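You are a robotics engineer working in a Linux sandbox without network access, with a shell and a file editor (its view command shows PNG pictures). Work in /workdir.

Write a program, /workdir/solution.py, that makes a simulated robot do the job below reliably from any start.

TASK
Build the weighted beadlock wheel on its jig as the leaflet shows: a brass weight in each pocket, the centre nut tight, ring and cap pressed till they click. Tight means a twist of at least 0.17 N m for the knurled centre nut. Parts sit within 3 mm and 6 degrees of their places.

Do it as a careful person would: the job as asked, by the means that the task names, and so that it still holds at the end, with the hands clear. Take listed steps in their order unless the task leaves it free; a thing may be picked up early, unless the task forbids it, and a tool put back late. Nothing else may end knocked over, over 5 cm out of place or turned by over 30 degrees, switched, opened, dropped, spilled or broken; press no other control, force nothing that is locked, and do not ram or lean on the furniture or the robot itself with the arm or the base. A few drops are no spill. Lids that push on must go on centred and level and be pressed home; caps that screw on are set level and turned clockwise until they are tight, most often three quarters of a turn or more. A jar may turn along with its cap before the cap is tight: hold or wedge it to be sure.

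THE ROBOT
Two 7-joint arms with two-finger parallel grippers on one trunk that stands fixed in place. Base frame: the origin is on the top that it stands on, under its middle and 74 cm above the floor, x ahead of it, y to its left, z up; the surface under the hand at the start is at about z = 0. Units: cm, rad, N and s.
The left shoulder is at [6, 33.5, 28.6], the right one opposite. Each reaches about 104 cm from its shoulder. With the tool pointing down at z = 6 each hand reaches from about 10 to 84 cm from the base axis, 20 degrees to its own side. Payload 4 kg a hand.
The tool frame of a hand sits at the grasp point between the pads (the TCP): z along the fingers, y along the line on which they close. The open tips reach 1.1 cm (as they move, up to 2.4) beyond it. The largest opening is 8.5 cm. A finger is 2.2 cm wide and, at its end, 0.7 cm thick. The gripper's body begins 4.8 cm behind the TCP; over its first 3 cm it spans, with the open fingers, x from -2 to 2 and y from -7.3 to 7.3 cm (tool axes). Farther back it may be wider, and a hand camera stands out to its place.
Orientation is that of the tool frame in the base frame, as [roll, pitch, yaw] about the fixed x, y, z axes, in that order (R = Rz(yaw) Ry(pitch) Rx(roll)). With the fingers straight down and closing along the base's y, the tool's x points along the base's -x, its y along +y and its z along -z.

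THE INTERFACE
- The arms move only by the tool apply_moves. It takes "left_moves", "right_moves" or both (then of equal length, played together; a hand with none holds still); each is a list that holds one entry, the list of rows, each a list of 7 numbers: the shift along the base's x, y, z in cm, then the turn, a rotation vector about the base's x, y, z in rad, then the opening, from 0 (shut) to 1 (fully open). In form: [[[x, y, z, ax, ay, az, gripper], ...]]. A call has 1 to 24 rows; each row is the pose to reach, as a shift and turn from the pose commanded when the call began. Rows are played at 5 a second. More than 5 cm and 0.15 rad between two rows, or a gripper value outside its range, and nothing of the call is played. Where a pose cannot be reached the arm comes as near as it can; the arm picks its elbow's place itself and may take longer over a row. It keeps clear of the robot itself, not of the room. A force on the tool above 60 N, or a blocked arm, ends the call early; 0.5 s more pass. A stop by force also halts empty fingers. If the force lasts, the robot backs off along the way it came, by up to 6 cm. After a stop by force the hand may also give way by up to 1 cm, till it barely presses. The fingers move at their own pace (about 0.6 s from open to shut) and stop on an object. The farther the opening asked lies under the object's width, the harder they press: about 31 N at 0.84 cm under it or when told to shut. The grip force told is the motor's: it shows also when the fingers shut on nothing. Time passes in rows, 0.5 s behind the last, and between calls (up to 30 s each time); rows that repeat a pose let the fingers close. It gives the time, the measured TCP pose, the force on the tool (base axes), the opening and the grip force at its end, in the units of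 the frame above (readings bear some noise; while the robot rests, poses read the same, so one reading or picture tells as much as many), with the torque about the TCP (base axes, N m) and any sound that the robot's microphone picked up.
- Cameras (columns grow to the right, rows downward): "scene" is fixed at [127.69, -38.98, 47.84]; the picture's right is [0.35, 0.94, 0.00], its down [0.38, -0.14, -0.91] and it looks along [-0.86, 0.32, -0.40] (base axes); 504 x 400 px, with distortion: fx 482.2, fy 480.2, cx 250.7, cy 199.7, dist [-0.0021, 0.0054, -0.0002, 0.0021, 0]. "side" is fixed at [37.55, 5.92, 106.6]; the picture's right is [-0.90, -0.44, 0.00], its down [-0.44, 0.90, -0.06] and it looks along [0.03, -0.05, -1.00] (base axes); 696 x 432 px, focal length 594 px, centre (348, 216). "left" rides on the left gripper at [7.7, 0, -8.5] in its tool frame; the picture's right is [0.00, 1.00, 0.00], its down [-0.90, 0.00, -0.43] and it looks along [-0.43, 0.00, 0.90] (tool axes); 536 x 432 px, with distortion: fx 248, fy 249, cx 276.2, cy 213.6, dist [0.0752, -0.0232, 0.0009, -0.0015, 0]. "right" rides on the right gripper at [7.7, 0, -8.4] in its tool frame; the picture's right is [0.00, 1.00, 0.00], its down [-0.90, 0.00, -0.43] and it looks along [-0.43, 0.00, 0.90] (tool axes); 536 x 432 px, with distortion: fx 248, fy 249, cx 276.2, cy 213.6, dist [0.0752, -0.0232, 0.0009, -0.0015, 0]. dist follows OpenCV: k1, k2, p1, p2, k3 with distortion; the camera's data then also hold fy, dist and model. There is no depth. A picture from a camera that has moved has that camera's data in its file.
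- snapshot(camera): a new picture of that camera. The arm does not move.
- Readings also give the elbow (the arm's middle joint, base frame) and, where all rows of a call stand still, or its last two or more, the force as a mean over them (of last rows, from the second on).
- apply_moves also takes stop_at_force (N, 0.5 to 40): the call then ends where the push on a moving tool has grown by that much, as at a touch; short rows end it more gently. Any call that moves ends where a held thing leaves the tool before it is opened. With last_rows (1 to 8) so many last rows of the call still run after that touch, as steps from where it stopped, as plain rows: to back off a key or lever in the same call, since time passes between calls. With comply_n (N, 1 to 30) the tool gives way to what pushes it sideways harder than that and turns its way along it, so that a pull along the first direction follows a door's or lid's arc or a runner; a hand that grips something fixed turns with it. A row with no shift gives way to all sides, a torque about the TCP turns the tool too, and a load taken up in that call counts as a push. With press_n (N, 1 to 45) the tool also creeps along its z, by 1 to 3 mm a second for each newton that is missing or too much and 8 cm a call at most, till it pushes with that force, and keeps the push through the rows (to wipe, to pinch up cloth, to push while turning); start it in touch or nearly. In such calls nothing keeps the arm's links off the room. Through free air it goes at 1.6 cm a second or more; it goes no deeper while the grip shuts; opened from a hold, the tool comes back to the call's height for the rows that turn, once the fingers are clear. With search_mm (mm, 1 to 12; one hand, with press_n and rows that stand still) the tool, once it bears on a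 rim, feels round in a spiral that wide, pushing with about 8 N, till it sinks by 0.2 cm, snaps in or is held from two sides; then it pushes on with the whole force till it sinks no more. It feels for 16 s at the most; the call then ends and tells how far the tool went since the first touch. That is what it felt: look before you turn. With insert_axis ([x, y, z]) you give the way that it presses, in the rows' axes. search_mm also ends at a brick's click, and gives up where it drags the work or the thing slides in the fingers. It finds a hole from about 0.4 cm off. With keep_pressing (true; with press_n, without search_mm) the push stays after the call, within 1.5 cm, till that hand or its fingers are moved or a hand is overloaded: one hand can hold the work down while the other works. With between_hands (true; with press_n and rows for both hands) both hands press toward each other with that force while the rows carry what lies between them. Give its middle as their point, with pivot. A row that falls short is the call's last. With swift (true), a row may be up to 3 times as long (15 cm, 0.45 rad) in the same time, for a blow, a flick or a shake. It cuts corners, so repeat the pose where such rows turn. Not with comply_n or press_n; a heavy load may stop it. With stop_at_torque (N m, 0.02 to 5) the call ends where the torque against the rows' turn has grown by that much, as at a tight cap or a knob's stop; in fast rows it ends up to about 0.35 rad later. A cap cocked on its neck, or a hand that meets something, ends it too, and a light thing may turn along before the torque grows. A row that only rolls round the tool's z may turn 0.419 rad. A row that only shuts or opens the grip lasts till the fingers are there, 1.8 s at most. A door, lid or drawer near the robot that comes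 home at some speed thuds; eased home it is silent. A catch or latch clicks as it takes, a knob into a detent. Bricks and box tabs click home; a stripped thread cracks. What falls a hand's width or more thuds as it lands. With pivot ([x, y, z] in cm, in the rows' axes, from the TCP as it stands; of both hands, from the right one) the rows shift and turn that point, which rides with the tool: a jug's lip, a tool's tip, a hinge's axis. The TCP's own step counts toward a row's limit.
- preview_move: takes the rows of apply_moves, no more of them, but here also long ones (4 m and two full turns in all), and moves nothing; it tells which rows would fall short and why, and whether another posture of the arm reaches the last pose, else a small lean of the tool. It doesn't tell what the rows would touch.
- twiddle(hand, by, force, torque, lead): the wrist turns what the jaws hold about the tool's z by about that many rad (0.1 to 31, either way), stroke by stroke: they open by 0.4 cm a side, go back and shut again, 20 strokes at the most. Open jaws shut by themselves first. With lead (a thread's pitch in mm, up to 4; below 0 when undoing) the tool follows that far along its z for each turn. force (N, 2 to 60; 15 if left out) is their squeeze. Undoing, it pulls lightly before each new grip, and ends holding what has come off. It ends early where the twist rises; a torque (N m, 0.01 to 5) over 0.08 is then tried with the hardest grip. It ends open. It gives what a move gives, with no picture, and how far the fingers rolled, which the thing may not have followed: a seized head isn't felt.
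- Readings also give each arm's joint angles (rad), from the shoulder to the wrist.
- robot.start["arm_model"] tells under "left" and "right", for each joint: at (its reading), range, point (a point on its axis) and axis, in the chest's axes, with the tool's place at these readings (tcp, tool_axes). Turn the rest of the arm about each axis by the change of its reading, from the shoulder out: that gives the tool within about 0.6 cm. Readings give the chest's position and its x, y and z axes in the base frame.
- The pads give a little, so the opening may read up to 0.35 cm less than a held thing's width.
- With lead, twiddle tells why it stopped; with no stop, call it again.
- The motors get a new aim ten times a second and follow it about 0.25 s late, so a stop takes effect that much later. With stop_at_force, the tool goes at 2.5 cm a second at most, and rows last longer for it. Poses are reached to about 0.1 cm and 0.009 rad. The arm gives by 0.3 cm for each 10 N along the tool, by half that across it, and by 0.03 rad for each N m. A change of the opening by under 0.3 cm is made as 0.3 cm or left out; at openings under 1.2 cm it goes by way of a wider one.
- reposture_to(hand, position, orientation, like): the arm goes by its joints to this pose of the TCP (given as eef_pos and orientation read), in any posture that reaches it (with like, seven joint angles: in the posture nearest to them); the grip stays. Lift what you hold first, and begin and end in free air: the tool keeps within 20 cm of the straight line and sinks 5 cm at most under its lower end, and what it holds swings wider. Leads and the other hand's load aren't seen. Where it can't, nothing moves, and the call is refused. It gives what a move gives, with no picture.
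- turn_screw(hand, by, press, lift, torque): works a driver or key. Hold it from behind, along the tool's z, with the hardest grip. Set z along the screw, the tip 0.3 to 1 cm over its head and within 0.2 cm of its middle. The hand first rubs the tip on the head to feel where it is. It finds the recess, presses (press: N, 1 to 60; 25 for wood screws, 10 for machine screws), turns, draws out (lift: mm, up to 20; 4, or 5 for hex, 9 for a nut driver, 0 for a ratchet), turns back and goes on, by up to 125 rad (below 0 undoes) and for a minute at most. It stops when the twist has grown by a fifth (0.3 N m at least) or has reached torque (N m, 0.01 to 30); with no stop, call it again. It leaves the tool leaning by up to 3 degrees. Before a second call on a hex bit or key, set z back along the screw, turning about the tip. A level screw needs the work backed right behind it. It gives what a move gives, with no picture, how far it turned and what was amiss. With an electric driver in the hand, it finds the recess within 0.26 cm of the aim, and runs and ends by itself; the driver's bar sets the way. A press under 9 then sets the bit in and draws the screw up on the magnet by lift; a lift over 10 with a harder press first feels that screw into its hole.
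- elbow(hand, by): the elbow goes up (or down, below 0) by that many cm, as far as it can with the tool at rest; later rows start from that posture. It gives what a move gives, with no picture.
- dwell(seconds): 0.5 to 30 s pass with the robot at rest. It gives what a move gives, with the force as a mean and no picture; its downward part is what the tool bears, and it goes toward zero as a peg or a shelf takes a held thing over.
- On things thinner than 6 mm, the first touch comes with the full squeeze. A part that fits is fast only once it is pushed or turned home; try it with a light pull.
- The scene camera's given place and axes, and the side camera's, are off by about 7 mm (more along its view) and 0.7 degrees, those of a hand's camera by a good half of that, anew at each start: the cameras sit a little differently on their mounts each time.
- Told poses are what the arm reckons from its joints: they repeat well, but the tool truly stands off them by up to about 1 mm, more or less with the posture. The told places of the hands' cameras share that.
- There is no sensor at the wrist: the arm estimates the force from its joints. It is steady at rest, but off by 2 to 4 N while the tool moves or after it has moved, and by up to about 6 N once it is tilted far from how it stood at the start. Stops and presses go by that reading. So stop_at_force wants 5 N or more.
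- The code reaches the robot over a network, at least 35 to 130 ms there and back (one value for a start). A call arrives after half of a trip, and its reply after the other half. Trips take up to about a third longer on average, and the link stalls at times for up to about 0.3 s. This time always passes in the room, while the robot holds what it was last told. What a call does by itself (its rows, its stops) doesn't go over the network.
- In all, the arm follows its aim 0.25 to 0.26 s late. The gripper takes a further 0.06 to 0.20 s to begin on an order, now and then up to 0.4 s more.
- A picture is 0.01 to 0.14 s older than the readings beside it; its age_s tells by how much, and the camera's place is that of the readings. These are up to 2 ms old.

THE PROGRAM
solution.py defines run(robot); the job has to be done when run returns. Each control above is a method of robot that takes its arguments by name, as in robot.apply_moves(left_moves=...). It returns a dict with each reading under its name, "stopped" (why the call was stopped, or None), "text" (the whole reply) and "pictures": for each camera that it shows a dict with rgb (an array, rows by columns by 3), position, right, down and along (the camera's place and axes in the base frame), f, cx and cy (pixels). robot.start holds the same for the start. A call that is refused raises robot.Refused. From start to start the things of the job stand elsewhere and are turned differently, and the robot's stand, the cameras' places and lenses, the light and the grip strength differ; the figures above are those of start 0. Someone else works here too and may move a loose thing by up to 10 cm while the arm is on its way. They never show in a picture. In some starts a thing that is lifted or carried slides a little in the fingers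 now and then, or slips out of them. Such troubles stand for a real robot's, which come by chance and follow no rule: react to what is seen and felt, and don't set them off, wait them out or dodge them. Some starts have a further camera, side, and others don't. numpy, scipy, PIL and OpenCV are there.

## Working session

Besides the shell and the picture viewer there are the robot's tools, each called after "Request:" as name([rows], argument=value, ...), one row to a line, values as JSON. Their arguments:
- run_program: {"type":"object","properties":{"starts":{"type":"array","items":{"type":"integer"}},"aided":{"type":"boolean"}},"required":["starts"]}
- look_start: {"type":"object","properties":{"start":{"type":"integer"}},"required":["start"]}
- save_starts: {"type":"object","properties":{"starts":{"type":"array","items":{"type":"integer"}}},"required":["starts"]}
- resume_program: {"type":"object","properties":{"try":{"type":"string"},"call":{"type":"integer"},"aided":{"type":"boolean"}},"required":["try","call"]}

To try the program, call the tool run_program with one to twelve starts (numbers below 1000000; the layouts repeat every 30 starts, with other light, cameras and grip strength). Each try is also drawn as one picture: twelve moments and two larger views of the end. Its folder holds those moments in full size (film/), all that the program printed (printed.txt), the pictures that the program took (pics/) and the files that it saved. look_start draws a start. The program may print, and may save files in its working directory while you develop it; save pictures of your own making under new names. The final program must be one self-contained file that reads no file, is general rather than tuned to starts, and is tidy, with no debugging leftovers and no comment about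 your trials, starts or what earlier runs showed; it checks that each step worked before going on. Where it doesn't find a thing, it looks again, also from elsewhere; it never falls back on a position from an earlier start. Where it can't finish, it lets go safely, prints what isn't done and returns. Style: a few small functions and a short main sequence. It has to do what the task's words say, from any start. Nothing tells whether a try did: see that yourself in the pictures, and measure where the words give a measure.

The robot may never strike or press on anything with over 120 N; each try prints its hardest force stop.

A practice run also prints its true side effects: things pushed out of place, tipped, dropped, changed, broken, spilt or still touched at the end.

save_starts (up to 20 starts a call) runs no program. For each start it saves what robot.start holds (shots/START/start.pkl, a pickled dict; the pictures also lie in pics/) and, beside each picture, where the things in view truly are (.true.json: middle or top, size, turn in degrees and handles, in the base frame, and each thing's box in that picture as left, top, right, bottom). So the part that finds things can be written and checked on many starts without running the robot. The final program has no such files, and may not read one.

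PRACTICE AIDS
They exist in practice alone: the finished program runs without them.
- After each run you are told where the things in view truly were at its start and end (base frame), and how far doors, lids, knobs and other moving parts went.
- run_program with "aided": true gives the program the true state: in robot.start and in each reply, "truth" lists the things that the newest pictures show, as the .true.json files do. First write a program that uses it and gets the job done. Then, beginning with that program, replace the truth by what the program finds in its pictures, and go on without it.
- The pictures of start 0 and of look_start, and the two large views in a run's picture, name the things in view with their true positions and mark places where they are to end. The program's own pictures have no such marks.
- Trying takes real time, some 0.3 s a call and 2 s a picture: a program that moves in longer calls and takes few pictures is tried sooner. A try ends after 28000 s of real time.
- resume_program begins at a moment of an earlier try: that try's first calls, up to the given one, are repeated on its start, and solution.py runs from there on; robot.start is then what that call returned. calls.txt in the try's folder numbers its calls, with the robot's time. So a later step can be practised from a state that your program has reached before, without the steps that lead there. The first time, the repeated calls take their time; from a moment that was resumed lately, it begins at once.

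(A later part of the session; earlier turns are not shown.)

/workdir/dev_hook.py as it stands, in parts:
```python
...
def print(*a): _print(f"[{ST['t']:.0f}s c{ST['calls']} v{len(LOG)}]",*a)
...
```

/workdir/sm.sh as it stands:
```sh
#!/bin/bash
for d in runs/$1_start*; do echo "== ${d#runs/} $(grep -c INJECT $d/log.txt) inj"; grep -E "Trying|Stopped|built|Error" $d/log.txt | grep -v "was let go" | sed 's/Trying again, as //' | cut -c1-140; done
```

Request:
run_program(starts=[312,313,314,315,316,317,318,319,320,321,322,323])

```text
start 312: the program ran to its end; ended at 980 s after 504 calls; force stops 0; side effects: none; picture: runs/042_start312/film.png
truly, at the start (base frame, cm): hex hub middle [29.5, -9.7, 3.9], turned 98.0 degrees; brass disc middle [23.1, -8.1, 0.4], turned 177.0 degrees; inner rim middle [21.4, 1.7, 0.9], turned -16.0 degrees; trail tyre middle [37.5, 28.6, 1.9], turned -88.0 degrees; retaining plate middle [41.2, 18.9, 0.6], turned -90.0 degrees; spoked outer rim middle [21.2, -32.3, 0.6], turned -13.0 degrees; brass weight middle [23.4, 8.8, 1.1], turned 168.0 degrees; brass weight middle [15.1, 10.4, 1.1], turned -140.0 degrees; brass weight middle [20.9, 19.2, 1.1], turned 82.0 degrees; brass weight middle [40.9, 9.7, 1.1], turned -7.0 degrees; brass weight middle [32.4, 39.2, 1.1], turned -176.0 degrees; brass weight middle [31.8, 2.0, 1.9], turned -171.0 degrees; beadlock ring middle [42.9, -16.8, 2.5], turned -94.0 degrees; knurled centre nut middle [28.6, -16.7, 0.8], turned 128.0 degrees; hub cap middle [43.9, -36.1, 0.6], turned -115.0 degrees; ring rest middle [43.2, -12.6, 1.1], turned -94.0 degrees
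truly, at the end (base frame, cm): hex hub middle [30.5, 0.0, 6.1], turned 145.0 degrees; brass disc middle [30.5, 0.0, 3.6], turned 151.0 degrees; inner rim middle [30.5, 0.0, 4.9], turned -15.0 degrees; trail tyre middle [30.5, -0.1, 6.3], turned -140.0 degrees; retaining plate middle [30.5, 0.0, 7.1], turned -119.0 degrees; spoked outer rim middle [30.5, -0.1, 8.4], turned 23.0 degrees; brass weight middle [31.6, 1.0, 5.5], turned 147.0 degrees; brass weight middle [29.0, 0.3, 5.5], turned -47.0 degrees; brass weight middle [29.4, -1.1, 5.5], turned 56.0 degrees; brass weight middle [30.1, 1.4, 5.5], turned 48.0 degrees; brass weight middle [30.9, -1.6, 5.5], turned 94.0 degrees; brass weight middle [32.0, -0.5, 5.5], turned -117.0 degrees; beadlock ring middle [30.5, -0.1, 8.9], turned -70.0 degrees; knurled centre nut middle [30.5, 0.0, 9.7], turned 115.0 degrees; hub cap middle [30.5, 0.0, 10.7], turned -56.0 degrees

start 313: the program ran to its end; ended at 1249 s after 664 calls; force stops 0; side effects: none; picture: runs/042_start313/film.png
truly, at the start (base frame, cm): hex hub middle [37.5, -17.7, 3.9], turned 145.0 degrees; brass disc middle [30.2, -20.4, 0.4], turned -5.0 degrees; inner rim middle [14.4, 17.6, 0.9], turned -100.0 degrees; trail tyre middle [55.2, 19.6, 1.9], turned -113.0 degrees; retaining plate middle [35.0, 22.7, 0.6], turned -1.0 degrees; spoked outer rim middle [13.7, -10.7, 0.6], turned 1.0 degrees; brass weight middle [38.5, -4.2, 1.1], turned -11.0 degrees; brass weight middle [22.5, -6.1, 1.1], turned -121.0 degrees; brass weight middle [23.6, -12.7, 1.1], turned 74.0 degrees; brass weight middle [41.6, -16.2, 1.1], turned -164.0 degrees; brass weight middle [42.7, 4.9, 1.1], turned -131.0 degrees; brass weight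 middle [52.5, 3.2, 1.1], turned 28.0 degrees; beadlock ring middle [43.4, -35.0, 2.5], turned -64.0 degrees; knurled centre nut middle [19.8, -32.8, 0.8], turned 74.0 degrees; hub cap middle [21.6, -48.0, 0.6], turned 100.0 degrees; ring rest middle [41.5, -31.2, 1.1], turned -64.0 degrees
truly, at the end (base frame, cm): hex hub middle [30.5, -10.0, 6.1], turned 145.0 degrees; brass disc middle [30.5, -10.0, 3.6], turned 7.0 degrees; inner rim middle [30.5, -10.0, 4.9], turned -140.0 degrees; trail tyre middle [30.6, -10.0, 6.3], turned -162.0 degrees; retaining plate middle [30.5, -10.0, 7.1], turned -46.0 degrees; spoked outer rim middle [30.5, -10.0, 8.4], turned -7.0 degrees; brass weight middle [32.0, -10.6, 5.5], turned 146.0 degrees; brass weight middle [29.4, -11.0, 5.5], turned 27.0 degrees; beadlock ring middle [30.5, -10.0, 8.9], turned 28.0 degrees; knurled centre nut middle [30.5, -10.0, 9.7], turned 78.0 degrees; hub cap middle [30.5, -10.0, 10.7], turned 170.0 degrees; ring rest middle [41.5, -31.2, 1.1], turned -64.0 degrees

start 314: the program ran to its end; ended at 1189 s after 580 calls; force stops 1, the hardest at 60 N; side effects: none; picture: runs/042_start314/film.png
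truly, at the start (base frame, cm): hex hub middle [41.7, -15.9, 3.9], turned -160.0 degrees; brass disc middle [47.9, -41.8, 0.4], turned -132.0 degrees; inner rim middle [39.2, -8.4, 0.9], turned 170.0 degrees; trail tyre middle [48.5, 22.3, 1.9], turned -76.0 degrees; retaining plate middle [11.5, -3.5, 0.6], turned 108.0 degrees; spoked outer rim middle [24.9, -15.7, 0.6], turned -49.0 degrees; brass weight middle [30.1, -24.6, 1.1], turned 141.0 degrees; brass weight middle [26.8, -2.5, 1.1], turned -148.0 degrees; brass weight middle [16.8, 14.4, 1.1], turned 91.0 degrees; brass weight middle [35.0, -2.9, 1.1], turned -157.0 degrees; brass weight middle [19.5, -22.6, 1.1], turned 2.0 degrees; brass weight middle [25.1, 19.5, 1.1], turned 19.0 degrees; beadlock ring middle [37.5, -32.0, 2.5], turned -95.0 degrees; knurled centre nut middle [21.9, -42.7, 0.8], turned 40.0 degrees; hub cap middle [37.6, -47.4, 0.6], turned -144.0 degrees; leaflet middle [61.4, -10.1, 13.3], turned -89.0 degrees
truly, at the end (base frame, cm): hex hub middle [30.5, -10.0, 6.1], turned -93.0 degrees; brass disc middle [30.5, -10.0, 3.6], turned -11.0 degrees; inner rim middle [30.5, -10.0, 4.9], turned 169.0 degrees; trail tyre middle [30.6, -10.0, 6.3], turned -126.0 degrees; retaining plate middle [30.6, -10.0, 7.1], turned 133.0 degrees; spoked outer rim middle [30.5, -10.0, 8.4], turned 17.0 degrees; brass weight middle [32.1, -10.3, 5.5], turned 113.0 degrees; brass weight middle [29.6, -11.1, 5.5], turned -159.0 degrees; brass weight middle [31.1, -11.4, 5.5], turned -60.0 degrees; brass weight middle [29.1, -9.7, 5.5], turned -36.0 degrees; brass weight middle [31.6, -8.9, 5.5], turned 127.0 degrees; brass weight middle [30.1, -8.5, 5.5], turned 51.0 degrees; beadlock ring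 middle [30.5, -10.0, 8.9], turned -150.0 degrees; knurled centre nut middle [30.5, -10.0, 9.7], turned 69.0 degrees; hub cap middle [30.5, -10.0, 10.7], turned -77.0 degrees

start 315: the program ran to its end; ended at 1216 s after 610 calls; force stops 0; side effects: none; picture: runs/042_start315/film.png
truly, at the start (base frame, cm): hex hub middle [27.7, -28.9, 3.9], turned -119.0 degrees; brass disc middle [15.6, -5.9, 0.4], turned 98.0 degrees; inner rim middle [42.0, -8.9, 0.9], turned 119.0 degrees; trail tyre middle [39.2, 27.7, 1.9], turned -171.0 degrees; retaining plate middle [12.8, 4.5, 0.6], turned 57.0 degrees; spoked outer rim middle [36.2, -49.1, 0.6], turned 72.0 degrees; brass weight middle [29.2, -18.2, 1.1], turned -146.0 degrees; brass weight middle [19.1, -13.4, 1.1], turned 157.0 degrees; brass weight middle [16.3, 22.4, 1.1], turned 78.0 degrees; brass weight middle [36.8, -1.3, 1.1], turned 99.0 degrees; brass weight middle [27.9, -8.8, 1.9], turned -92.0 degrees; brass weight middle [27.2, 19.3, 1.1], turned 151.0 degrees; beadlock ring middle [39.1, -31.1, 2.5], turned -69.0 degrees; knurled centre nut middle [22.5, -23.3, 0.8], turned 149.0 degrees; hub cap middle [24.8, -4.0, 0.6], turned -160.0 degrees; leaflet middle [60.5, -15.7, 13.3], turned -88.0 degrees
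truly, at the end (base frame, cm): hex hub middle [30.5, -10.0, 6.1], turned -151.0 degrees; brass disc middle [30.5, -10.0, 3.6], turned 117.0 degrees; inner rim middle [30.5, -10.0, 4.9], turned 110.0 degrees; trail tyre middle [30.5, -10.0, 6.3], turned 139.0 degrees; retaining plate middle [30.5, -10.0, 7.1], turned 68.0 degrees; spoked outer rim middle [30.5, -10.0, 8.4], turned 146.0 degrees; brass weight middle [31.5, -8.8, 5.5], turned -127.0 degrees; brass weight middle [31.0, -11.4, 5.5], turned -37.0 degrees; brass weight middle [32.0, -10.2, 5.5], turned 23.0 degrees; brass weight middle [29.5, -11.2, 5.5], turned 106.0 degrees; brass weight middle [30.0, -8.5, 5.5], turned 78.0 degrees; brass weight middle [29.0, -9.7, 5.5], turned -112.0 degrees; beadlock ring middle [30.5, -10.0, 8.9], turned 41.0 degrees; knurled centre nut middle [30.5, -10.0, 9.7], turned 141.0 degrees; hub cap middle [30.5, -10.0, 10.7], turned 116.0 degrees

start 316: the program ran to its end; ended at 1420 s after 702 calls; force stops 0; side effects: none; picture: runs/042_start316/film.png
truly, at the start (base frame, cm): hex hub middle [4.5, -23.6, 3.9], turned 12.0 degrees; brass disc middle [31.2, -28.2, 0.4], turned -12.0 degrees; inner rim middle [17.0, 5.4, 0.9], turned 110.0 degrees; trail tyre middle [33.3, 35.2, 1.9], turned -74.0 degrees; retaining plate middle [32.3, 20.0, 0.6], turned -179.0 degrees; spoked outer rim middle [18.8, -22.4, 0.6], turned 18.0 degrees; brass weight middle [9.6, 7.1, 1.1], turned 53.0 degrees; brass weight middle [15.0, -1.1, 1.1], turned -95.0 degrees; brass weight middle [38.6, -6.2, 1.1], turned -47.0 degrees; brass weight middle [26.0, 8.5, 1.9], turned -110.0 degrees; brass weight middle [35.4, 4.2, 1.1], turned -153.0 degrees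; brass weight middle [15.4, 39.3, 1.1], turned -117.0 degrees; beadlock ring middle [28.8, -12.0, 2.5], turned -112.0 degrees; knurled centre nut middle [17.0, -30.8, 0.8], turned 43.0 degrees; hub cap middle [41.4, 0.4, 0.6], turned -41.0 degrees; ring rest middle [30.4, -8.1, 1.1], turned -112.0 degrees
truly, at the end (base frame, cm): hex hub middle [25.5, 5.0, 6.1], turned -156.0 degrees; brass disc middle [25.5, 5.0, 3.6], turned 3.0 degrees; inner rim middle [25.5, 5.0, 4.9], turned 138.0 degrees; trail tyre middle [25.5, 5.1, 6.3], turned -140.0 degrees; retaining plate middle [25.5, 5.0, 7.1], turned 147.0 degrees; spoked outer rim middle [25.5, 5.0, 8.4], turned 34.0 degrees; brass weight middle [26.7, 3.9, 5.5], turned -75.0 degrees; brass weight middle [24.4, 6.0, 5.5], turned 12.0 degrees; brass weight middle [27.0, 5.5, 5.5], turned -64.0 degrees; brass weight middle [24.1, 4.5, 5.5], turned 6.0 degrees; brass weight middle [25.8, 6.5, 5.5], turned -135.0 degrees; brass weight middle [25.2, 3.4, 5.5], turned 180.0 degrees; beadlock ring middle [25.5, 5.0, 8.9], turned -74.0 degrees; knurled centre nut middle [25.5, 5.0, 9.7], turned 0.0 degrees; hub cap middle [25.5, 5.0, 10.7], turned -29.0 degrees

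start 317: the program ran to its end; ended at 1324 s after 696 calls; force stops 0; side effects: none; picture: runs/042_start317/film.png
truly, at the start (base frame, cm): hex hub middle [40.0, -15.0, 3.9], turned -2.0 degrees; brass disc middle [54.2, -8.1, 0.4], turned -32.0 degrees; inner rim middle [40.4, 8.5, 0.9], turned 47.0 degrees; trail tyre middle [17.5, 7.9, 1.9], turned 96.0 degrees; retaining plate middle [9.0, -15.7, 0.6], turned -41.0 degrees; spoked outer rim middle [75.3, 9.5, 0.6], turned 66.0 degrees; brass weight middle [54.7, -7.5, 1.8], turned 104.0 degrees; brass weight middle [44.7, -1.3, 1.9], turned 151.0 degrees; brass weight middle [18.3, -18.4, 1.1], turned 158.0 degrees; brass weight middle [31.0, -12.7, 1.1], turned 112.0 degrees; brass weight middle [55.6, -21.8, 1.1], turned 160.0 degrees; brass weight middle [60.9, -10.0, 1.1], turned 69.0 degrees; beadlock ring middle [62.0, 7.7, 2.5], turned -4.0 degrees; knurled centre nut middle [61.0, -17.4, 0.8], turned 83.0 degrees; hub cap middle [73.1, -11.9, 0.6], turned 5.0 degrees; leaflet middle [43.8, 28.5, 13.3], turned 2.0 degrees
truly, at the end (base frame, cm): hex hub middle [45.0, -4.5, 6.1], turned 58.0 degrees; brass disc middle [45.1, -4.5, 3.6], turned -29.0 degrees; inner rim middle [45.0, -4.5, 4.9], turned 30.0 degrees; trail tyre middle [45.0, -4.6, 6.3], turned 113.0 degrees; retaining plate middle [45.0, -4.5, 7.1], turned -8.0 degrees; spoked outer rim middle [45.0, -4.6, 8.4], turned -28.0 degrees; brass weight middle [43.6, -3.8, 5.5], turned -136.0 degrees; brass weight middle [45.0, -3.0, 5.5], turned -79.0 degrees; brass weight middle [46.3, -3.8, 5.5], turned -139.0 degrees; brass weight middle [46.3, -5.3, 5.5], turned 114.0 degrees; brass weight middle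 [45.0, -6.1, 5.5], turned -51.0 degrees; beadlock ring middle [45.0, -4.6, 8.9], turned -53.0 degrees; knurled centre nut middle [45.0, -4.5, 9.7], turned 80.0 degrees; hub cap middle [45.0, -4.5, 10.7], turned 27.0 degrees; leaflet middle [43.8, 28.5, 13.3], turned 2.0 degrees; ring rest middle [57.8, 8.0, 1.1], turned -4.0 degrees

start 318: the program ran to its end; ended at 1032 s after 531 calls; force stops 0; side effects: none; picture: runs/042_start318/film.png
truly, at the start (base frame, cm): hex hub middle [18.3, -3.1, 3.9], turned 8.0 degrees; brass disc middle [11.4, 2.2, 0.4], turned -73.0 degrees; inner rim middle [11.6, 16.0, 0.9], turned 64.0 degrees; trail tyre middle [39.6, 24.3, 1.9], turned -122.0 degrees; retaining plate middle [22.6, -10.0, 0.6], turned 60.0 degrees; spoked outer rim middle [14.4, -19.2, 0.6], turned 71.0 degrees; brass weight middle [37.7, -0.3, 1.1], turned 127.0 degrees; brass weight middle [30.8, -21.2, 1.1], turned 98.0 degrees; brass weight middle [36.3, 4.9, 1.1], turned -81.0 degrees; brass weight middle [44.6, 4.3, 1.1], turned -144.0 degrees; brass weight middle [37.4, 9.2, 1.1], turned -140.0 degrees; brass weight middle [40.8, 5.9, 1.1], turned -121.0 degrees; beadlock ring middle [39.9, -27.7, 2.5], turned -76.0 degrees; knurled centre nut middle [31.4, -44.2, 0.8], turned 10.0 degrees; hub cap middle [41.2, -10.9, 0.6], turned -153.0 degrees; ring rest middle [38.9, -23.6, 1.1], turned -76.0 degrees
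truly, at the end (base frame, cm): hex hub middle [30.5, -10.0, 6.1], turned 29.0 degrees; brass disc middle [30.5, -10.0, 3.7], turned -120.0 degrees; inner rim middle [30.5, -10.0, 4.9], turned 18.0 degrees; trail tyre middle [30.4, -10.0, 6.3], turned -172.0 degrees; retaining plate middle [30.5, -10.0, 7.1], turned 65.0 degrees; spoked outer rim middle [30.5, -9.9, 8.4], turned 80.0 degrees; brass weight middle [30.8, -8.4, 5.5], turned 155.0 degrees; brass weight middle [32.0, -9.5, 5.5], turned 96.0 degrees; brass weight middle [29.0, -10.4, 5.5], turned -108.0 degrees; brass weight middle [29.3, -8.9, 5.5], turned -53.0 degrees; brass weight middle [31.6, -11.0, 5.5], turned 127.0 degrees; brass weight middle [30.2, -11.5, 5.5], turned 88.0 degrees; beadlock ring middle [30.5, -9.9, 8.9], turned 27.0 degrees; knurled centre nut middle [30.5, -10.0, 9.7], turned 55.0 degrees; hub cap middle [30.5, -10.0, 10.7], turned -138.0 degrees

start 319: the program ran to its end; ended at 1207 s after 623 calls; force stops 0; side effects: none; picture: runs/042_start319/film.png
truly, at the start (base frame, cm): hex hub middle [19.3, -5.2, 3.9], turned -77.0 degrees; brass disc middle [17.7, 4.2, 0.4], turned -33.0 degrees; inner rim middle [15.5, -15.4, 0.9], turned 7.0 degrees; trail tyre middle [39.0, 26.8, 1.9], turned -90.0 degrees; retaining plate middle [9.2, 10.4, 0.6], turned -65.0 degrees; spoked outer rim middle [32.2, -7.4, 0.6], turned -77.0 degrees; brass weight middle [53.4, 27.4, 1.1], turned -155.0 degrees; brass weight middle [19.6, 33.8, 1.1], turned 77.0 degrees; brass weight middle [40.5, -2.8, 1.1], turned -178.0 degrees; brass weight middle [37.9, 6.5, 1.1], turned 122.0 degrees; brass weight middle [41.7, 14.0, 1.1], turned -56.0 degrees; brass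 weight middle [14.1, 16.5, 1.1], turned 178.0 degrees; beadlock ring middle [44.3, -17.1, 2.5], turned -86.0 degrees; knurled centre nut middle [39.7, -31.5, 0.8], turned 135.0 degrees; hub cap middle [33.4, -15.4, 0.6], turned -28.0 degrees; ring rest middle [44.0, -12.9, 1.1], turned -86.0 degrees
truly, at the end (base frame, cm): hex hub middle [30.5, 0.0, 6.1], turned -92.0 degrees; brass disc middle [30.5, 0.0, 3.6], turned -54.0 degrees; inner rim middle [30.5, 0.0, 4.9], turned 17.0 degrees; trail tyre middle [30.5, 0.0, 6.3], turned -81.0 degrees; retaining plate middle [30.5, 0.0, 7.1], turned -117.0 degrees; spoked outer rim middle [30.5, 0.0, 8.4], turned -54.0 degrees; brass weight middle [30.1, -1.5, 5.5], turned -25.0 degrees; brass weight middle [29.0, -0.4, 5.5], turned -16.0 degrees; brass weight middle [31.6, -1.0, 5.5], turned 57.0 degrees; brass weight middle [31.9, 0.4, 5.5], turned 96.0 degrees; brass weight middle [30.8, 1.5, 5.5], turned -29.0 degrees; brass weight middle [29.4, 1.0, 5.5], turned -122.0 degrees; beadlock ring middle [30.5, 0.0, 8.9], turned -138.0 degrees; knurled centre nut middle [30.5, 0.0, 9.7], turned 166.0 degrees; hub cap middle [30.5, 0.0, 10.7], turned -8.0 degrees

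start 320: the program ran to its end; ended at 1087 s after 549 calls; force stops 0; side effects: none; picture: runs/042_start320/film.png
truly, at the start (base frame, cm): hex hub middle [43.9, -39.9, 3.9], turned 81.0 degrees; brass disc middle [50.5, -29.7, 0.4], turned -176.0 degrees; inner rim middle [17.7, 39.3, 0.9], turned 152.0 degrees; trail tyre middle [37.8, 32.0, 1.9], turned 85.0 degrees; retaining plate middle [24.2, 26.9, 0.6], turned 20.0 degrees; spoked outer rim middle [12.7, -2.6, 0.6], turned 113.0 degrees; brass weight middle [29.7, -12.1, 1.1], turned 33.0 degrees; brass weight middle [28.7, -1.9, 1.9], turned -7.0 degrees; brass weight middle [41.9, 20.0, 1.1], turned 148.0 degrees; brass weight middle [50.7, 23.3, 1.1], turned -15.0 degrees; brass weight middle [45.6, 5.9, 1.1], turned 12.0 degrees; brass weight middle [33.1, -8.8, 1.1], turned 173.0 degrees; beadlock ring middle [41.2, -9.0, 2.5], turned -100.0 degrees; knurled centre nut middle [24.7, -8.6, 0.8], turned -98.0 degrees; hub cap middle [15.7, -17.5, 0.6], turned 86.0 degrees; weight block middle [29.2, 16.0, 0.6], turned -90.0 degrees
truly, at the end (base frame, cm): hex hub middle [30.5, 0.0, 6.1], turned 144.0 degrees; brass disc middle [30.5, 0.0, 3.6], turned -132.0 degrees; inner rim middle [30.5, 0.0, 4.9], turned 49.0 degrees; trail tyre middle [30.5, 0.0, 6.3], turned 26.0 degrees; retaining plate middle [30.5, 0.0, 7.1], turned -5.0 degrees; spoked outer rim middle [30.5, 0.0, 8.4], turned 64.0 degrees; brass weight middle [31.9, -0.3, 5.5], turned -22.0 degrees; brass weight middle [29.9, 1.4, 5.5], turned 53.0 degrees; brass weight middle [29.5, -1.2, 5.5], turned 59.0 degrees; brass weight middle [30.9, -1.4, 5.5], turned 99.0 degrees; brass weight middle [29.0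, 0.3, 5.5], turned 114.0 degrees; brass weight middle [31.4, 1.2, 5.5], turned 174.0 degrees; beadlock ring middle [30.5, 0.0, 8.9], turned -80.0 degrees; knurled centre nut middle [30.5, 0.0, 9.7], turned -93.0 degrees; hub cap middle [30.5, 0.0, 10.7], turned 113.0 degrees

start 321: the program ran to its end; ended at 1165 s after 578 calls; force stops 0; side effects: none; picture: runs/042_start321/film.png
truly, at the start (base frame, cm): hex hub middle [31.1, -14.9, 3.9], turned 89.0 degrees; brass disc middle [36.9, -7.2, 0.4], turned 38.0 degrees; inner rim middle [37.4, 8.4, 0.9], turned -119.0 degrees; trail tyre middle [37.7, 29.9, 1.9], turned -46.0 degrees; retaining plate middle [13.3, 11.8, 0.6], turned -78.0 degrees; spoked outer rim middle [2.2, -19.2, 0.6], turned 25.0 degrees; brass weight middle [23.6, -1.0, 1.9], turned 120.0 degrees; brass weight middle [30.7, 0.2, 1.1], turned 129.0 degrees; brass weight middle [40.4, 15.2, 1.1], turned 165.0 degrees; brass weight middle [17.7, -19.1, 1.1], turned -55.0 degrees; brass weight middle [6.4, 10.5, 1.1], turned -83.0 degrees; brass weight middle [26.3, 21.4, 1.1], turned -161.0 degrees; beadlock ring middle [28.7, -29.7, 2.5], turned -64.0 degrees; knurled centre nut middle [16.4, -37.4, 0.8], turned 162.0 degrees; hub cap middle [36.5, -26.2, 0.6], turned -105.0 degrees; leaflet middle [57.8, -4.7, 13.3], turned -98.0 degrees
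truly, at the end (base frame, cm): hex hub middle [25.5, -5.0, 6.1], turned 146.0 degrees; brass disc middle [25.5, -5.0, 3.6], turned 44.0 degrees; inner rim middle [25.5, -5.0, 4.9], turned 129.0 degrees; trail tyre middle [25.6, -5.0, 6.3], turned -111.0 degrees; retaining plate middle [25.5, -5.0, 7.1], turned -111.0 degrees; spoked outer rim middle [25.5, -5.0, 8.4], turned 85.0 degrees; brass weight middle [24.6, -3.8, 5.5], turned 161.0 degrees; brass weight middle [24.0, -5.3, 5.5], turned -93.0 degrees; brass weight middle [25.0, -6.5, 5.5], turned 166.0 degrees; brass weight middle [27.1, -4.8, 5.5], turned 32.0 degrees; brass weight middle [26.5, -6.2, 5.5], turned 141.0 degrees; brass weight middle [26.1, -3.6, 5.5], turned -167.0 degrees; beadlock ring middle [25.5, -5.0, 8.9], turned -73.0 degrees; knurled centre nut middle [25.5, -5.0, 9.7], turned 167.0 degrees; hub cap middle [25.5, -5.0, 10.7], turned -63.0 degrees

start 322: the program ran to its end; ended at 1077 s after 530 calls; force stops 0; side effects: none; picture: runs/042_start322/film.png
truly, at the start (base frame, cm): hex hub middle [18.1, -33.5, 3.9], turned 52.0 degrees; brass disc middle [29.6, -8.4, 0.4], turned 95.0 degrees; inner rim middle [51.4, 27.7, 0.9], turned 65.0 degrees; trail tyre middle [26.8, 33.6, 1.9], turned -37.0 degrees; retaining plate middle [18.4, 16.8, 0.6], turned 116.0 degrees; spoked outer rim middle [41.0, -1.9, 0.6], turned -166.0 degrees; brass weight middle [40.0, 13.3, 1.1], turned 113.0 degrees; brass weight middle [37.2, 4.0, 1.1], turned 150.0 degrees; brass weight middle [38.4, 8.3, 1.1], turned -78.0 degrees; brass weight middle [23.1, -15.1, 1.1], turned -133.0 degrees; brass weight middle [21.2, 3.2, 1.1], turned -154.0 degrees; brass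 weight middle [29.8, -7.8, 1.8], turned -83.0 degrees; beadlock ring middle [38.1, -22.3, 2.5], turned -86.0 degrees; knurled centre nut middle [10.2, -15.1, 0.8], turned 26.0 degrees; hub cap middle [45.1, -9.7, 0.6], turned 74.0 degrees; ring rest middle [37.8, -18.1, 1.1], turned -86.0 degrees
truly, at the end (base frame, cm): hex hub middle [30.5, 0.0, 6.1], turned 146.0 degrees; brass disc middle [30.5, 0.0, 3.6], turned 100.0 degrees; inner rim middle [30.5, 0.0, 4.9], turned 8.0 degrees; trail tyre middle [30.5, 0.0, 6.3], turned -66.0 degrees; retaining plate middle [30.5, 0.0, 7.1], turned 85.0 degrees; spoked outer rim middle [30.5, 0.0, 8.4], turned 176.0 degrees; brass weight middle [32.0, 0.2, 5.5], turned 153.0 degrees; brass weight middle [29.6, 1.3, 5.5], turned 114.0 degrees; brass weight middle [31.1, 1.5, 5.5], turned 35.0 degrees; brass weight middle [31.5, -1.2, 5.5], turned -106.0 degrees; brass weight middle [29.0, -0.2, 5.5], turned 92.0 degrees; brass weight middle [30.0, -1.4, 5.5], turned -137.0 degrees; beadlock ring middle [30.5, 0.0, 8.9], turned -136.0 degrees; knurled centre nut middle [30.5, 0.0, 9.7], turned 28.0 degrees; hub cap middle [30.5, 0.0, 10.7], turned -165.0 degrees

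start 323: the program ran to its end; ended at 1003 s after 520 calls; force stops 0; side effects: none; picture: runs/042_start323/film.png
truly, at the start (base frame, cm): hex hub middle [25.9, -16.7, 3.9], turned -33.0 degrees; brass disc middle [37.8, -51.0, 0.4], turned -99.0 degrees; inner rim middle [42.1, -13.9, 0.9], turned -61.0 degrees; trail tyre middle [15.0, 18.7, 1.9], turned 134.0 degrees; retaining plate middle [18.3, -4.2, 0.6], turned 158.0 degrees; spoked outer rim middle [19.1, -14.1, 0.6], turned -71.0 degrees; brass weight middle [12.2, -17.5, 1.1], turned 4.0 degrees; brass weight middle [24.3, -21.7, 1.1], turned 73.0 degrees; brass weight middle [42.8, 5.7, 1.1], turned 55.0 degrees; brass weight middle [32.9, -26.7, 1.1], turned 132.0 degrees; brass weight middle [30.2, -12.9, 1.1], turned -38.0 degrees; brass weight middle [44.2, -26.6, 1.1], turned 157.0 degrees; beadlock ring middle [38.5, -42.2, 2.5], turned -75.0 degrees; knurled centre nut middle [24.7, -52.4, 0.8], turned 162.0 degrees; hub cap middle [27.7, -44.8, 0.6], turned 8.0 degrees; leaflet middle [59.8, -19.5, 13.3], turned -97.0 degrees
truly, at the end (base frame, cm): hex hub middle [30.5, -20.0, 6.1], turned -34.0 degrees; brass disc middle [30.5, -20.0, 3.6], turned -48.0 degrees; inner rim middle [30.5, -20.0, 4.9], turned -80.0 degrees; trail tyre middle [30.6, -20.0, 6.3], turned 150.0 degrees; retaining plate middle [30.5, -20.1, 7.1], turned 114.0 degrees; spoked outer rim middle [30.5, -20.0, 8.4], turned -69.0 degrees; beadlock ring middle [30.5, -20.0, 8.9], turned 7.0 degrees; knurled centre nut middle [30.5, -20.0, 9.7], turned -151.0 degrees; hub cap middle [30.5, -20.0, 10.7], turned 65.0 degrees; ring rest middle [37.4, -38.1, 1.1], turned -75.0 degrees
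```

```bash
cd /workdir && cp -r src src_042 && ./sm.sh 042; for d in runs/042_start*; do echo -n "${d#runs/} snaps $(grep -c snap $d/log.txt) tight $(grep -c 'rose to the torque' $d/log.txt) "; grep "pockets phase" $d/log.txt | tail -1 | sed 's/.*filled//'; done; grep -n -B6 -A8 "60 N\|overload\|above 60" runs/042_start314/log.txt | cut -c1-260 | head -50
```

```text
== 042_start312 0 inj
[973s c502 v122] The wheel is built.
== 042_start313 0 inj
[761s c492 v107] the outer rim did not go down to its seat.
[1241s c662 v135] The wheel is built.
== 042_start314 0 inj
[211s c111 v40] the disc has moved.
[1184s c579 v143] The wheel is built.
== 042_start315 0 inj
[470s c282 v74] the weight slipped out of the fingers.
[1211s c609 v146] The wheel is built.
== 042_start316 0 inj
[310s c168 v50] the disc slipped out of the fingers.
[668s c355 v105] the weight slipped out of the fingers.
[1412s c700 v179] The wheel is built.
== 042_start317 0 inj
[438s c272 v79] the weight has slid in the fingers.
[509s c322 v89] the weight slipped out of the fingers.
[753s c470 v127] the plate slipped out of the fingers.
[1320s c695 v177] The wheel is built.
== 042_start318 0 inj
[1026s c530 v120] The wheel is built.
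== 042_start319 0 inj
[757s c472 v100] the tyre did not go down to its seat.
[1201s c621 v125] The wheel is built.
== 042_start320 0 inj
[1081s c547 v128] The wheel is built.
== 042_start321 0 inj
[268s c153 v49] the inner rim has moved.
[1160s c577 v143] The wheel is built.
== 042_start322 0 inj
[1070s c528 v126] The wheel is built.
== 042_start323 0 inj
[999s c519 v120] The wheel is built.
042_start312 snaps 2 tight 2  [1 1 1 1 1 1] true []
042_start313 snaps 2 tight 2  [1 1 1 1 1 1] true []
042_start314 snaps 2 tight 2  [1 1 1 1 1 1] true []
042_start315 snaps 2 tight 2  [1 1 1 1 1 1] true []
042_start316 snaps 2 tight 2  [1 1 1 1 1 1] true []
042_start317 snaps 2 tight 2  [1 1 1 1 1 1] true []
042_start318 snaps 2 tight 2  [1 1 1 1 1 1] true []
042_start319 snaps 2 tight 2  [1 1 1 1 1 1] true []
042_start320 snaps 2 tight 2  [1 1 1 1 1 1] true []
042_start321 snaps 2 tight 2  [1 1 1 1 1 1] true []
042_start322 snaps 2 tight 2  [1 1 1 1 1 1] true []
042_start323 snaps 2 tight 2  [1 1 1 1 1 1] true []
114-[836s c476 v128]   sight -0.12 q0.40  o5.64
115-[837s c477 v128]   picked right rel1.6 tilt0 off0 gap1.1 o5.64 load ring[-0.01  0.    1.85] ax[-0. -0. -1.] q0.00
116-[842s c479 v129]   sight -0.03 q0.50  o5.64
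117-[847s c482 v129]   lower [0.01 0.04 0.03]
118-[848s c483 v129]     ~  r  [30.57, -9.91, 10.59] F [-0.3, -2.3, 0.5] ['row 3: F'] 
119-[855s c488 v129]     ~  r  [30.52, -10.01, 11.38] F [-0.2, -0.6, 0.1] ['row 10: F'] 
120:[857s c489 v129]     ~  r {'press_n': 22} [30.55, -9.96, 11.33] F [-1.4, 0.5, -0.3] ['heard: snap', 'row 9: the force on the tool passed its limit at 60 N (the readings are from after the stop)'] 
121-[858s c490 v129] == nut
122-[866s c494 v131]   inspect nut[ 22.25 -42.75] -> nut[ 21.96 -42.65   0.  ] q0.53 
123-[877s c503 v133]   sight -0.03 q0.48  o2.36
124-[878s c504 v133]   picked right rel0.0 tilt0.35 off0 gap1.1 o2.36 load nut[0.58 0.   2.67] ax[-0.34 -0.   -0.94] q0.00
125-[887s c507 v133]     ~  r  [26.4, -27.9, 2.69] F [-0.7, -0.1, 0.1] ['row 11: F'] 
126-[889s c509 v133]   put down nut[ 26. -28.   0.] q0.00
127-[894s c513 v135]   inspect nut[ 26. -28.] -> nut[ 26.03 -27.99   0.  ] q0.56 
128-[920s c525 v137]   sight -0.09 q0.45  o2.36
```

```bash
cd /workdir && f(){ n=$(grep -n "did not go down" runs/$1/log.txt | head -1 | cut -d: -f1); sed -n "$((n-41)),$((n-26))p;$((n-3)),$((n+14))p" runs/$1/log.txt | cut -c1-170; }; f 042_start313; echo; f 042_start319
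```

```text
[639s c399 v102]   sight -0.15 q0.41  o3.2
[650s c405 v102]   lower [-0.02 -0.03 -0.02]
[651s c406 v102]     ~  l  [33.91, -8.19, 9.49] F [0.1, 0.7, 1.8] ['row 3: F'] 
[654s c408 v102] == outer rim
[663s c412 v104]   inspect outer rim[ 13.79 -10.63] -> outer rim[ 13.77 -10.63   0.  ] q0.45 
[672s c421 v106]   sight -0.12 q0.55  o5.6
[674s c422 v106]   picked left rel0.0 tilt0 off0 gap1.1 o5.6 load outer rim[0.03 0.   2.15] ax[-0.   -0.01 -1.  ] q0.00
[676s c424 v107]   sight 0.00 q0.59  o5.6
[683s c428 v107]     ~  l  [30.56, -9.94, 10.24] F [-0.6, 0.8, 1.6] ['row 14: F'] 
[686s c430 v107]     ~  l  [30.58, -9.98, 10.26] F [-0.9, 0.1, 1.3] ['row 4: F'] 
[688s c432 v107]     ~  l  [30.67, -10.03, 10.36] F [-0.6, 1.3, 1.2] ['row 4: F'] 
[691s c434 v107]     ~  l  [30.54, -9.88, 10.23] F [-0.2, 0.3, 2.0] ['row 5: F'] 
[693s c436 v107]     ~  l  [30.64, -10.02, 10.29] F [-1.4, 0.4, 1.3] ['row 4: F'] 
[695s c438 v107]     ~  l  [30.57, -9.88, 10.26] F [0.2, 0.8, 2.0] ['row 4: F'] 
[697s c440 v107]     ~  l  [30.58, -10.08, 10.29] F [-0.5, 1.9, 1.4] ['row 4: F'] 
[700s c442 v107]     ~  l  [30.63, -9.94, 10.27] F [-1.0, 0.1, 2.8] ['row 5: F'] 
[756s c488 v107]     ~  l  [30.75, -10.21, 10.37] F [-0.3, 1.2, 2.2] ['row 4: F'] 
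[758s c490 v107]     ~  l  [30.61, -9.8, 10.29] F [-2.3, -1.1, 2.0] ['row 5: F'] 
[761s c492 v107]     ~  l  [30.43, -10.08, 10.26] F [0.1, 2.0, 0.6] ['row 4: F'] 
[761s c492 v107] Trying again, as the outer rim did not go down to its seat.
[772s c496 v107]     ~  l  [21.97, -20.04, 2.15] F [-0.2, 1.2, 1.8] ['row 11: F'] 
[774s c498 v107]   put down outer rim[ 22. -20.   0.] q0.00
[774s c498 v107] == outer rim
[781s c502 v109]   inspect outer rim[ 22. -20.] -> outer rim[ 22.01 -20.11   0.  ] q0.46 
[798s c511 v111]   sight -0.09 q0.55  o5.6
[799s c512 v111]   picked left rel0.0 tilt0 off0 gap1.1 o5.6 load outer rim[-0.05  0.    2.22] ax[-0. -0. -1.] q0.00
[801s c514 v112]   sight -0.06 q0.60  o5.6
[809s c519 v112]     ~  l  [30.61, -9.96, 10.22] F [-0.6, 1.1, 1.0] ['row 15: F'] 
[809s c519 v112]   lower [-0.04  0.07  0.2 ]
[810s c520 v112]     ~  l  [30.6, -9.98, 10.22] F [-0.5, 1.4, 0.5] ['row 4: F'] 
[813s c522 v112] == ring
[829s c528 v114]   inspect ring[ 43.25 -35.  ] -> ring[ 43.32 -35.02   2.2 ] q0.56 
[844s c537 v116]   sight 0.00 q0.65  o5.65
[845s c538 v116]   picked right rel-0.9 tilt0 off0 gap1.1 o5.65 load ring[ 0.01 -0.    1.84] ax[-0.  0. -1.] q0.00

[629s c376 v95]   sight -0.12 q0.23  o1.59
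[637s c381 v95]   lower [-0.01  0.02 -0.02]
[638s c382 v95]     ~  r  [30.41, -0.05, 9.52] F [1.8, 0.6, -0.4] ['row 3: F'] 
[641s c384 v95] == tyre
[656s c390 v97]   inspect tyre[39.   26.75] -> tyre[38.98 26.81  0.  ] q0.54 
[665s c399 v99]   sight 0.00 q0.40  o3.12
[667s c400 v99]   picked left rel0.0 tilt0 off0 gap1.1 o3.12 load tyre[-0.02  3.76  5.08] ax[-0.    0.01 -1.  ] q0.00
[670s c402 v100]   sight 0.36 q0.19  o3.12
[682s c408 v100]     ~  l  [33.53, 2.19, 9.94] F [-1.9, -0.3, -0.1] ['row 8: F'] 
[684s c410 v100]     ~  l  [33.48, 2.14, 9.96] F [-1.0, 0.0, -0.8] ['row 4: F'] 
[686s c412 v100]     ~  l  [33.59, 2.18, 9.96] F [-2.0, -0.2, 0.5] ['row 5: F'] 
[688s c414 v100]     ~  l  [33.43, 2.22, 9.96] F [-1.1, 0.7, -0.7] ['row 5: F'] 
[691s c416 v100]     ~  l  [33.58, 2.07, 9.95] F [-1.0, -0.3, -0.6] ['row 5: F'] 
[693s c418 v100]     ~  l  [33.45, 2.28, 9.94] F [-1.5, -0.5, -0.7] ['row 4: F'] 
[696s c420 v100]     ~  l  [33.54, 2.1, 9.97] F [-1.2, -0.2, 0.4] ['row 5: F'] 
[698s c422 v100]     ~  l  [33.52, 2.29, 9.93] F [-0.8, 1.3, 0.3] ['row 4: F'] 
[752s c468 v100]     ~  l  [33.65, 1.92, 9.9] F [-2.8, 0.3, 0.2] ['row 4: F'] 
[755s c470 v100]     ~  l  [33.52, 2.35, 9.92] F [-1.5, -2.8, -0.8] ['row 5: F'] 
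[757s c472 v100]     ~  l  [33.33, 2.08, 9.99] F [0.5, 0.0, 0.1] ['row 5: F'] 
[757s c472 v100] Trying again, as the tyre did not go down to its seat.
[769s c476 v100]     ~  l  [29.54, -20.73, 5.49] F [-1.3, -0.3, -1.2] ['row 9: F'] 
[770s c477 v100]     ~  l  [29.58, -20.71, 5.49] F [-1.2, 0.7, 2.4] ['row 4: F'] 
[772s c479 v100]   put down tyre[ 26. -22.   0.] q0.00
[772s c479 v100] == tyre
[780s c483 v102]   inspect tyre[ 26. -22.] -> tyre[ 26.03 -21.91   0.  ] q0.52 
[806s c494 v104]   sight 0.06 q0.40  o3.21
[807s c495 v104]   picked right rel-0.8 tilt0 off0 gap1.1 o3.21 load tyre[-0.12  3.78  4.96] ax[ 0.   -0.01 -1.  ] q0.00
[811s c497 v105]   sight 0.06 q0.42  o3.21
[820s c501 v105]   lower [0.04 0.06 0.01]
[822s c502 v105]     ~  r  [27.48, 2.3, 9.36] F [0.5, 0.0, 1.5] ['row 4: F'] 
[824s c504 v105] == outer rim
[831s c508 v107]   inspect outer rim[32.08 -7.43] -> outer rim[32.1  -7.41  0.  ] q0.47 
[857s c517 v109]   sight 0.00 q0.28  o5.67
[860s c519 v109]   picked left rel-0.4 tilt0 off0 gap1.1 o5.67 load outer rim[0.01 0.   2.25] ax[ 0. -0. -1.] q0.00
```

```bash
cd /workdir && grep -h "press_n': 22" runs/04[12]_start*/log.txt | cut -c1-150; grep -h "press_n': 2[08]\|press_n': 16\|press_n': 3" runs/04[12]_start*/log.txt | cut -c1-150 | head -40
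```

```text
[736s c471 v119]     ~  l {'press_n': 22} [45.03, -4.52, 10.89] F [-0.4, 2.4, 15.7] ['heard: snap'] 
[648s c412 v104]     ~  r {'press_n': 22} [30.61, -15.0, 11.27] F [-2.9, -1.2, 20.6] ['heard: snap'] 
[765s c478 v114]     ~  l {'press_n': 22} [25.54, 5.09, 11.29] F [-2.0, 2.0, 21.7] ['heard: snap'] 
[893s c501 v117]     ~  r {'press_n': 22} [20.47, 0.06, 11.29] F [-2.5, -3.8, 23.6] ['heard: snap'] 
[891s c506 v128]     ~  r {'press_n': 22} [30.52, 0.05, 11.31] F [-2.9, -2.3, 21.8] ['heard: snap'] 
[760s c496 v115]     ~  r {'press_n': 22} [30.66, -4.87, 11.23] F [-3.1, -2.3, 23.3] ['heard: snap'] 
[778s c494 v118]     ~  l {'press_n': 22} [25.48, -10.11, 11.22] F [-1.2, 4.4, 20.6] ['heard: snap'] 
[814s c525 v124]     ~  l {'press_n': 22} [20.63, -5.22, 11.29] F [-2.5, 1.9, 21.7] ['heard: snap'] 
[800s c488 v118]     ~  l {'press_n': 22} [30.56, 9.81, 11.36] F [-6.3, 4.0, 21.8] ['heard: snap'] 
[891s c570 v119]     ~  r {'press_n': 22} [30.47, 0.05, 11.33] F [-2.7, -1.6, 22.5] ['heard: snap'] 
[677s c437 v110]     ~  l {'press_n': 22} [45.08, -4.57, 11.28] F [-3.4, 3.4, 21.1] ['heard: snap'] 
[773s c479 v118]     ~  r {'press_n': 22} [30.66, 0.09, 11.28] F [-2.6, -2.5, 23.0] ['heard: snap'] 
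[701s c440 v112]     ~  l {'press_n': 22} [30.59, -0.12, 11.27] F [-3.3, 4.8, 22.5] ['heard: snap'] 
[866s c552 v117]     ~  r {'press_n': 22} [30.56, -9.89, 11.29] F [-2.2, -1.6, 21.6] ['heard: snap'] 
[857s c489 v129]     ~  r {'press_n': 22} [30.55, -9.96, 11.33] F [-1.4, 0.5, -0.3] ['heard: snap', 'row 9: the force on the tool passed its limit at 
[925s c540 v136]     ~  r {'press_n': 22} [30.63, -10.01, 11.29] F [-2.2, -3.4, 21.6] ['heard: snap'] 
[1102s c615 v165]     ~  l {'press_n': 22} [25.47, 4.95, 11.32] F [-4.1, 2.1, 22.4] ['heard: snap'] 
[1042s c629 v167]     ~  l {'press_n': 22} [45.12, -4.61, 11.3] F [-3.8, 3.8, 23.6] ['heard: snap'] 
[747s c462 v110]     ~  r {'press_n': 22} [30.66, -9.88, 10.98] F [0.0, -1.3, 18.8] ['heard: snap'] 
[926s c556 v115]     ~  r {'press_n': 22} [30.44, 0.05, 11.28] F [-2.4, -3.0, 20.8] ['heard: snap'] 
[798s c476 v118]     ~  l {'press_n': 22} [30.52, -0.1, 11.25] F [-2.5, 4.9, 21.2] ['heard: snap'] 
[828s c488 v129]     ~  l {'press_n': 22} [25.54, -5.05, 11.28] F [-3.9, 4.5, 21.9] ['heard: snap'] 
[780s c458 v116]     ~  r {'press_n': 22} [30.5, 0.23, 11.29] F [-3.2, -2.1, 17.7] ['heard: snap'] 
[700s c437 v106]     ~  r {'press_n': 22} [30.59, -19.98, 11.28] F [-2.6, -2.7, 22.2] ['heard: snap'] 
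[1055s c554 v133]     ~  l {'press_n': 16} [45.02, -4.47, 12.77] F [-1.5, 1.8, 16.9] ['heard: snap'] 
[967s c502 v118]     ~  l {'press_n': 16} [30.69, -15.29, 12.77] F [-3.3, 3.2, 15.7] ['heard: snap'] 
[1104s c581 v132]     ~  r {'press_n': 16} [25.53, 5.13, 12.78] F [1.5, -3.5, 14.4] ['heard: snap'] 
[1183s c570 v127]     ~  l {'press_n': 16} [20.56, -0.0, 12.83] F [-1.3, 1.3, 17.7] ['heard: snap'] 
[1174s c570 v138]     ~  l {'press_n': 16} [30.56, -0.18, 12.79] F [0.2, 2.8, 15.9] ['heard: snap'] 
[1106s c602 v135]     ~  l {'press_n': 16} [30.54, -5.15, 12.79] F [0.1, 2.0, 16.3] ['heard: snap'] 
[1160s c608 v148]     ~  r {'press_n': 16} [25.48, -9.96, 12.74] F [-2.6, -2.2, 17.0] ['heard: snap'] 
[1136s c612 v138]     ~  r {'press_n': 16} [20.51, -4.97, 12.76] F [-2.0, 0.8, 17.3] ['heard: snap'] 
[1189s c606 v147]     ~  l {'press_n': 16} [30.66, 9.71, 12.6] F [-1.6, 1.9, 14.7] ['heard: snap'] 
[1206s c650 v133]     ~  l {'press_n': 16} [30.45, -0.07, 12.77] F [-1.3, 2.6, 17.3] ['heard: snap'] 
[946s c498 v120]     ~  r {'press_n': 16} [45.06, -4.44, 12.85] F [-1.4, -2.7, 15.4] ['heard: snap'] 
[1056s c548 v128]     ~  l {'press_n': 16} [30.63, -0.06, 12.81] F [-4.2, -0.8, 15.9] ['heard: snap'] 
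[970s c499 v122]     ~  r {'press_n': 16} [30.6, 0.15, 12.77] F [-1.0, -2.7, 15.0] ['heard: snap'] 
[1238s c659 v135]     ~  l {'press_n': 16} [30.66, -10.12, 12.69] F [-2.0, 2.1, 16.2] ['heard: snap'] 
[1180s c576 v143]     ~  r {'press_n': 16} [30.56, -9.98, 12.79] F [-2.7, -2.6, 14.1] ['heard: snap'] 
[1208s c606 v146]     ~  r {'press_n': 16} [30.55, -10.0, 12.75] F [-2.3, -0.5, 15.1] ['heard: snap'] 
[1409s c697 v179]     ~  r {'press_n': 16} [25.58, 5.04, 12.88] F [-1.3, -3.1, 15.2] ['heard: snap'] 
[1318s c692 v177]     ~  r {'press_n': 16} [45.12, -4.36, 12.69] F [-1.6, -2.8, 15.2] ['heard: snap'] 
[1023s c527 v120]     ~  r {'press_n': 16} [30.61, -9.93, 12.77] F [-0.4, 0.6, 15.6] ['heard: snap'] 
[1198s c618 v125]     ~  r {'press_n': 16} [30.45, -0.02, 12.62] F [-2.2, -2.3, 15.4] ['heard: snap'] 
[1078s c544 v128]     ~  l {'press_n': 16} [30.59, -0.06, 12.75] F [-2.2, 3.9, 15.2] ['heard: snap'] 
[1157s c574 v143]     ~  r {'press_n': 16} [25.56, -4.92, 12.76] F [-0.7, -4.6, 16.5] ['heard: snap'] 
[1067s c525 v126]     ~  l {'press_n': 16} [30.48, -0.02, 12.79] F [-1.5, 2.0, 16.3] ['heard: snap'] 
[996s c516 v120]     ~  r {'press_n': 16} [30.58, -19.98, 12.79] F [-1.7, -0.4, 15.5] ['heard: snap'] 
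```

```bash
cd /workdir && cat > t_e.py <<'E'
import glob,re,collections,numpy as np
S=collections.defaultdict(list); N=collections.defaultdict(list)
for f in sorted(glob.glob('runs/03[3-9]_*/log.txt')+glob.glob('runs/04*/log.txt')):
    name=None; n=0
    for l in open(f):
        if m:=re.search(r'== (.*)',l): name=m[1]; n=0
        if 'picked' in l: n=0
        if '~' in l and 'F\']' in l: n+=1
        if m:=re.search(r'lower \[(.*)\]',l): S[name].append(float(m[1].split()[2])); N[name].append(n)
for k,v in S.items(): print(k,len(v),np.percentile(v,[0,5,50,95,100]).round(2),'touches',np.percentile(N[k],[50,75,90,97,100]))
E
python t_e.py; cat mk_ex.py; cat ex_ring.py | head -30
```

```text
disc 44 [-0.06 -0.05 -0.01  0.02  0.07] touches [0. 0. 1. 1. 6.]
inner rim 44 [-0.04 -0.02  0.    0.04  0.06] touches [0.   1.   1.   3.42 4.  ]
weight 260 [-0.2  -0.16 -0.11 -0.03  0.22] touches [ 0.    2.    6.    9.23 18.  ]
plate 39 [-0.11 -0.03 -0.01  0.02  0.03] touches [0. 0. 1. 1. 1.]
tyre 39 [-0.06 -0.03  0.    0.02  0.04] touches [0.   0.   1.   5.58 6.  ]
outer rim 39 [-0.02 -0.01  0.15  0.24  0.25] touches [1. 1. 1. 1. 2.]
ring 36 [-0.09 -0.03  0.02  0.05  0.06] touches [0. 0. 1. 1. 1.]
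nut 34 [-0.03 -0.01  0.02  0.05  0.06] touches [0. 1. 1. 1. 1.]
"""mk_ex.py RUN file: solution.py = src + hook + state of that run + experiment(bench) from file"""
import sys,glob,pickle,base64,os
run,f=sys.argv[1:3]; D=pickle.load(open(run+'/views.pkl','rb'))
S=dict(mount={h:list(map(float,m)) for h,m in D['mount'].items()},jig={h:list(map(float,m)) for h,m in D['jig'].items()})
s=''.join(open(x).read() for x in sorted(glob.glob('src/*.py')))+open('dev_hook.py').read()
s+=f"\nSTATE={S!r}\nMAPB={base64.b64encode(open(run+'/map.npz','rb').read())!r}\nCHECK={D.get('checks',{}).get(int(sys.argv[3])) if len(sys.argv)>3 else None!r}\n"+'''
def _run(robot):
    import io,base64
    b=Bench(robot); b.survey=Survey.__new__(Survey); M=dict(np.load(io.BytesIO(base64.b64decode(MAPB)))); Survey.wood=property(lambda s,f=Survey.wood.fget:f(s) if hasattr(s,'layers') else M['wood']); b.survey.__dict__.update({k:M[k] for k in('mat','tall','table')})
    for a in b.arms: a.mount=np.array(STATE['mount'][a.hand]); a.jig=np.array(STATE['jig'][a.hand])
    b.jig=b.arms[0].jig; b.built=[Thing('jig',b.jig)]; b.scenery=np.vstack([robot_balls(),scenery_balls(b.survey,b.jig)])
    if CHECK:
        mk=lambda L:[Thing(n,np.array(p),np.array(a),q) for n,p,a,q in L]
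        b.loose,b.built,b.pockets,b.filled=mk(CHECK['loose']),mk(CHECK['built']),np.array(CHECK['pockets']),np.array(CHECK['filled']); b.active=b.arms[CHECK['active']]
    experiment(b)
'''+open(f).read()
open('solution.py','w').write(s)

def _run(robot):
    b=Bench(robot); b.prepare()
    k=int(abs(robot.start['pictures']['scene']['position'][0])*1e4)
    ring=b.find('ring'); g=plan_grasp(b,ring); arm=g.arm
    rest=[t for t in ST['truth'] if t['name']=='ring rest'][0]; print(rest)
    long=np.radians(rest['yaw'])
    def true():
        arm.look(); t=[t for t in ST['truth'] if t['name']=='beadlock ring'][0]; return np.array(t['centre']),t['tilt'],[x['centre'] for x in ST['truth'] if x['name']=='ring rest']
    for dz,dy in (-0.2,0.25),(-0.2,-0.4),(0,0),(0,0.15),(0,-0.25),(0,0.4),(0.1,0.15),(0.15,-0.25),(0.2,0.25),(0.3,0.25):
        for q in 0,1:
            yaws=[long+q*np.pi/2+n*np.pi for n in (0,1)]
            g.yaw=min(yaws,key=lambda y:abs(wrap(y-arm.outward(ring.position)))); g.gap=1.1
            arm.asked=6.8; b.travel(arm,g.hover(ring),g.yaw,0)
            ring=last_look(b,arm,ring); c,tilt,r=true()
            if tilt>5: print('tilted',c,tilt,r); return
            place=g.position(ring)+dz*UP+dy*g.axes[:,1]
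            arm.line(place+2*UP,g.axes); free=arm.feel(place,g.axes,0.4); arm.settle(place,g.axes); z=arm.position[2]-place[2]
            arm.open_to(0); o=arm.opening; c2,t2,r2=true()
            print(f'TEST dz{dz} dy{dy} q{q} free{free} z{z:.2f} o{o} F{arm.reading[arm.hand+"_wrist_force"]} tilt{t2} moved{c2-c} {r2}')
            if abs(o-5.65)<0.3: arm.settle(at_height(place-dy*g.axes[:,1],arm.position[2]),g.axes)
            arm.open_to(6.8); arm.back_off(4)
```

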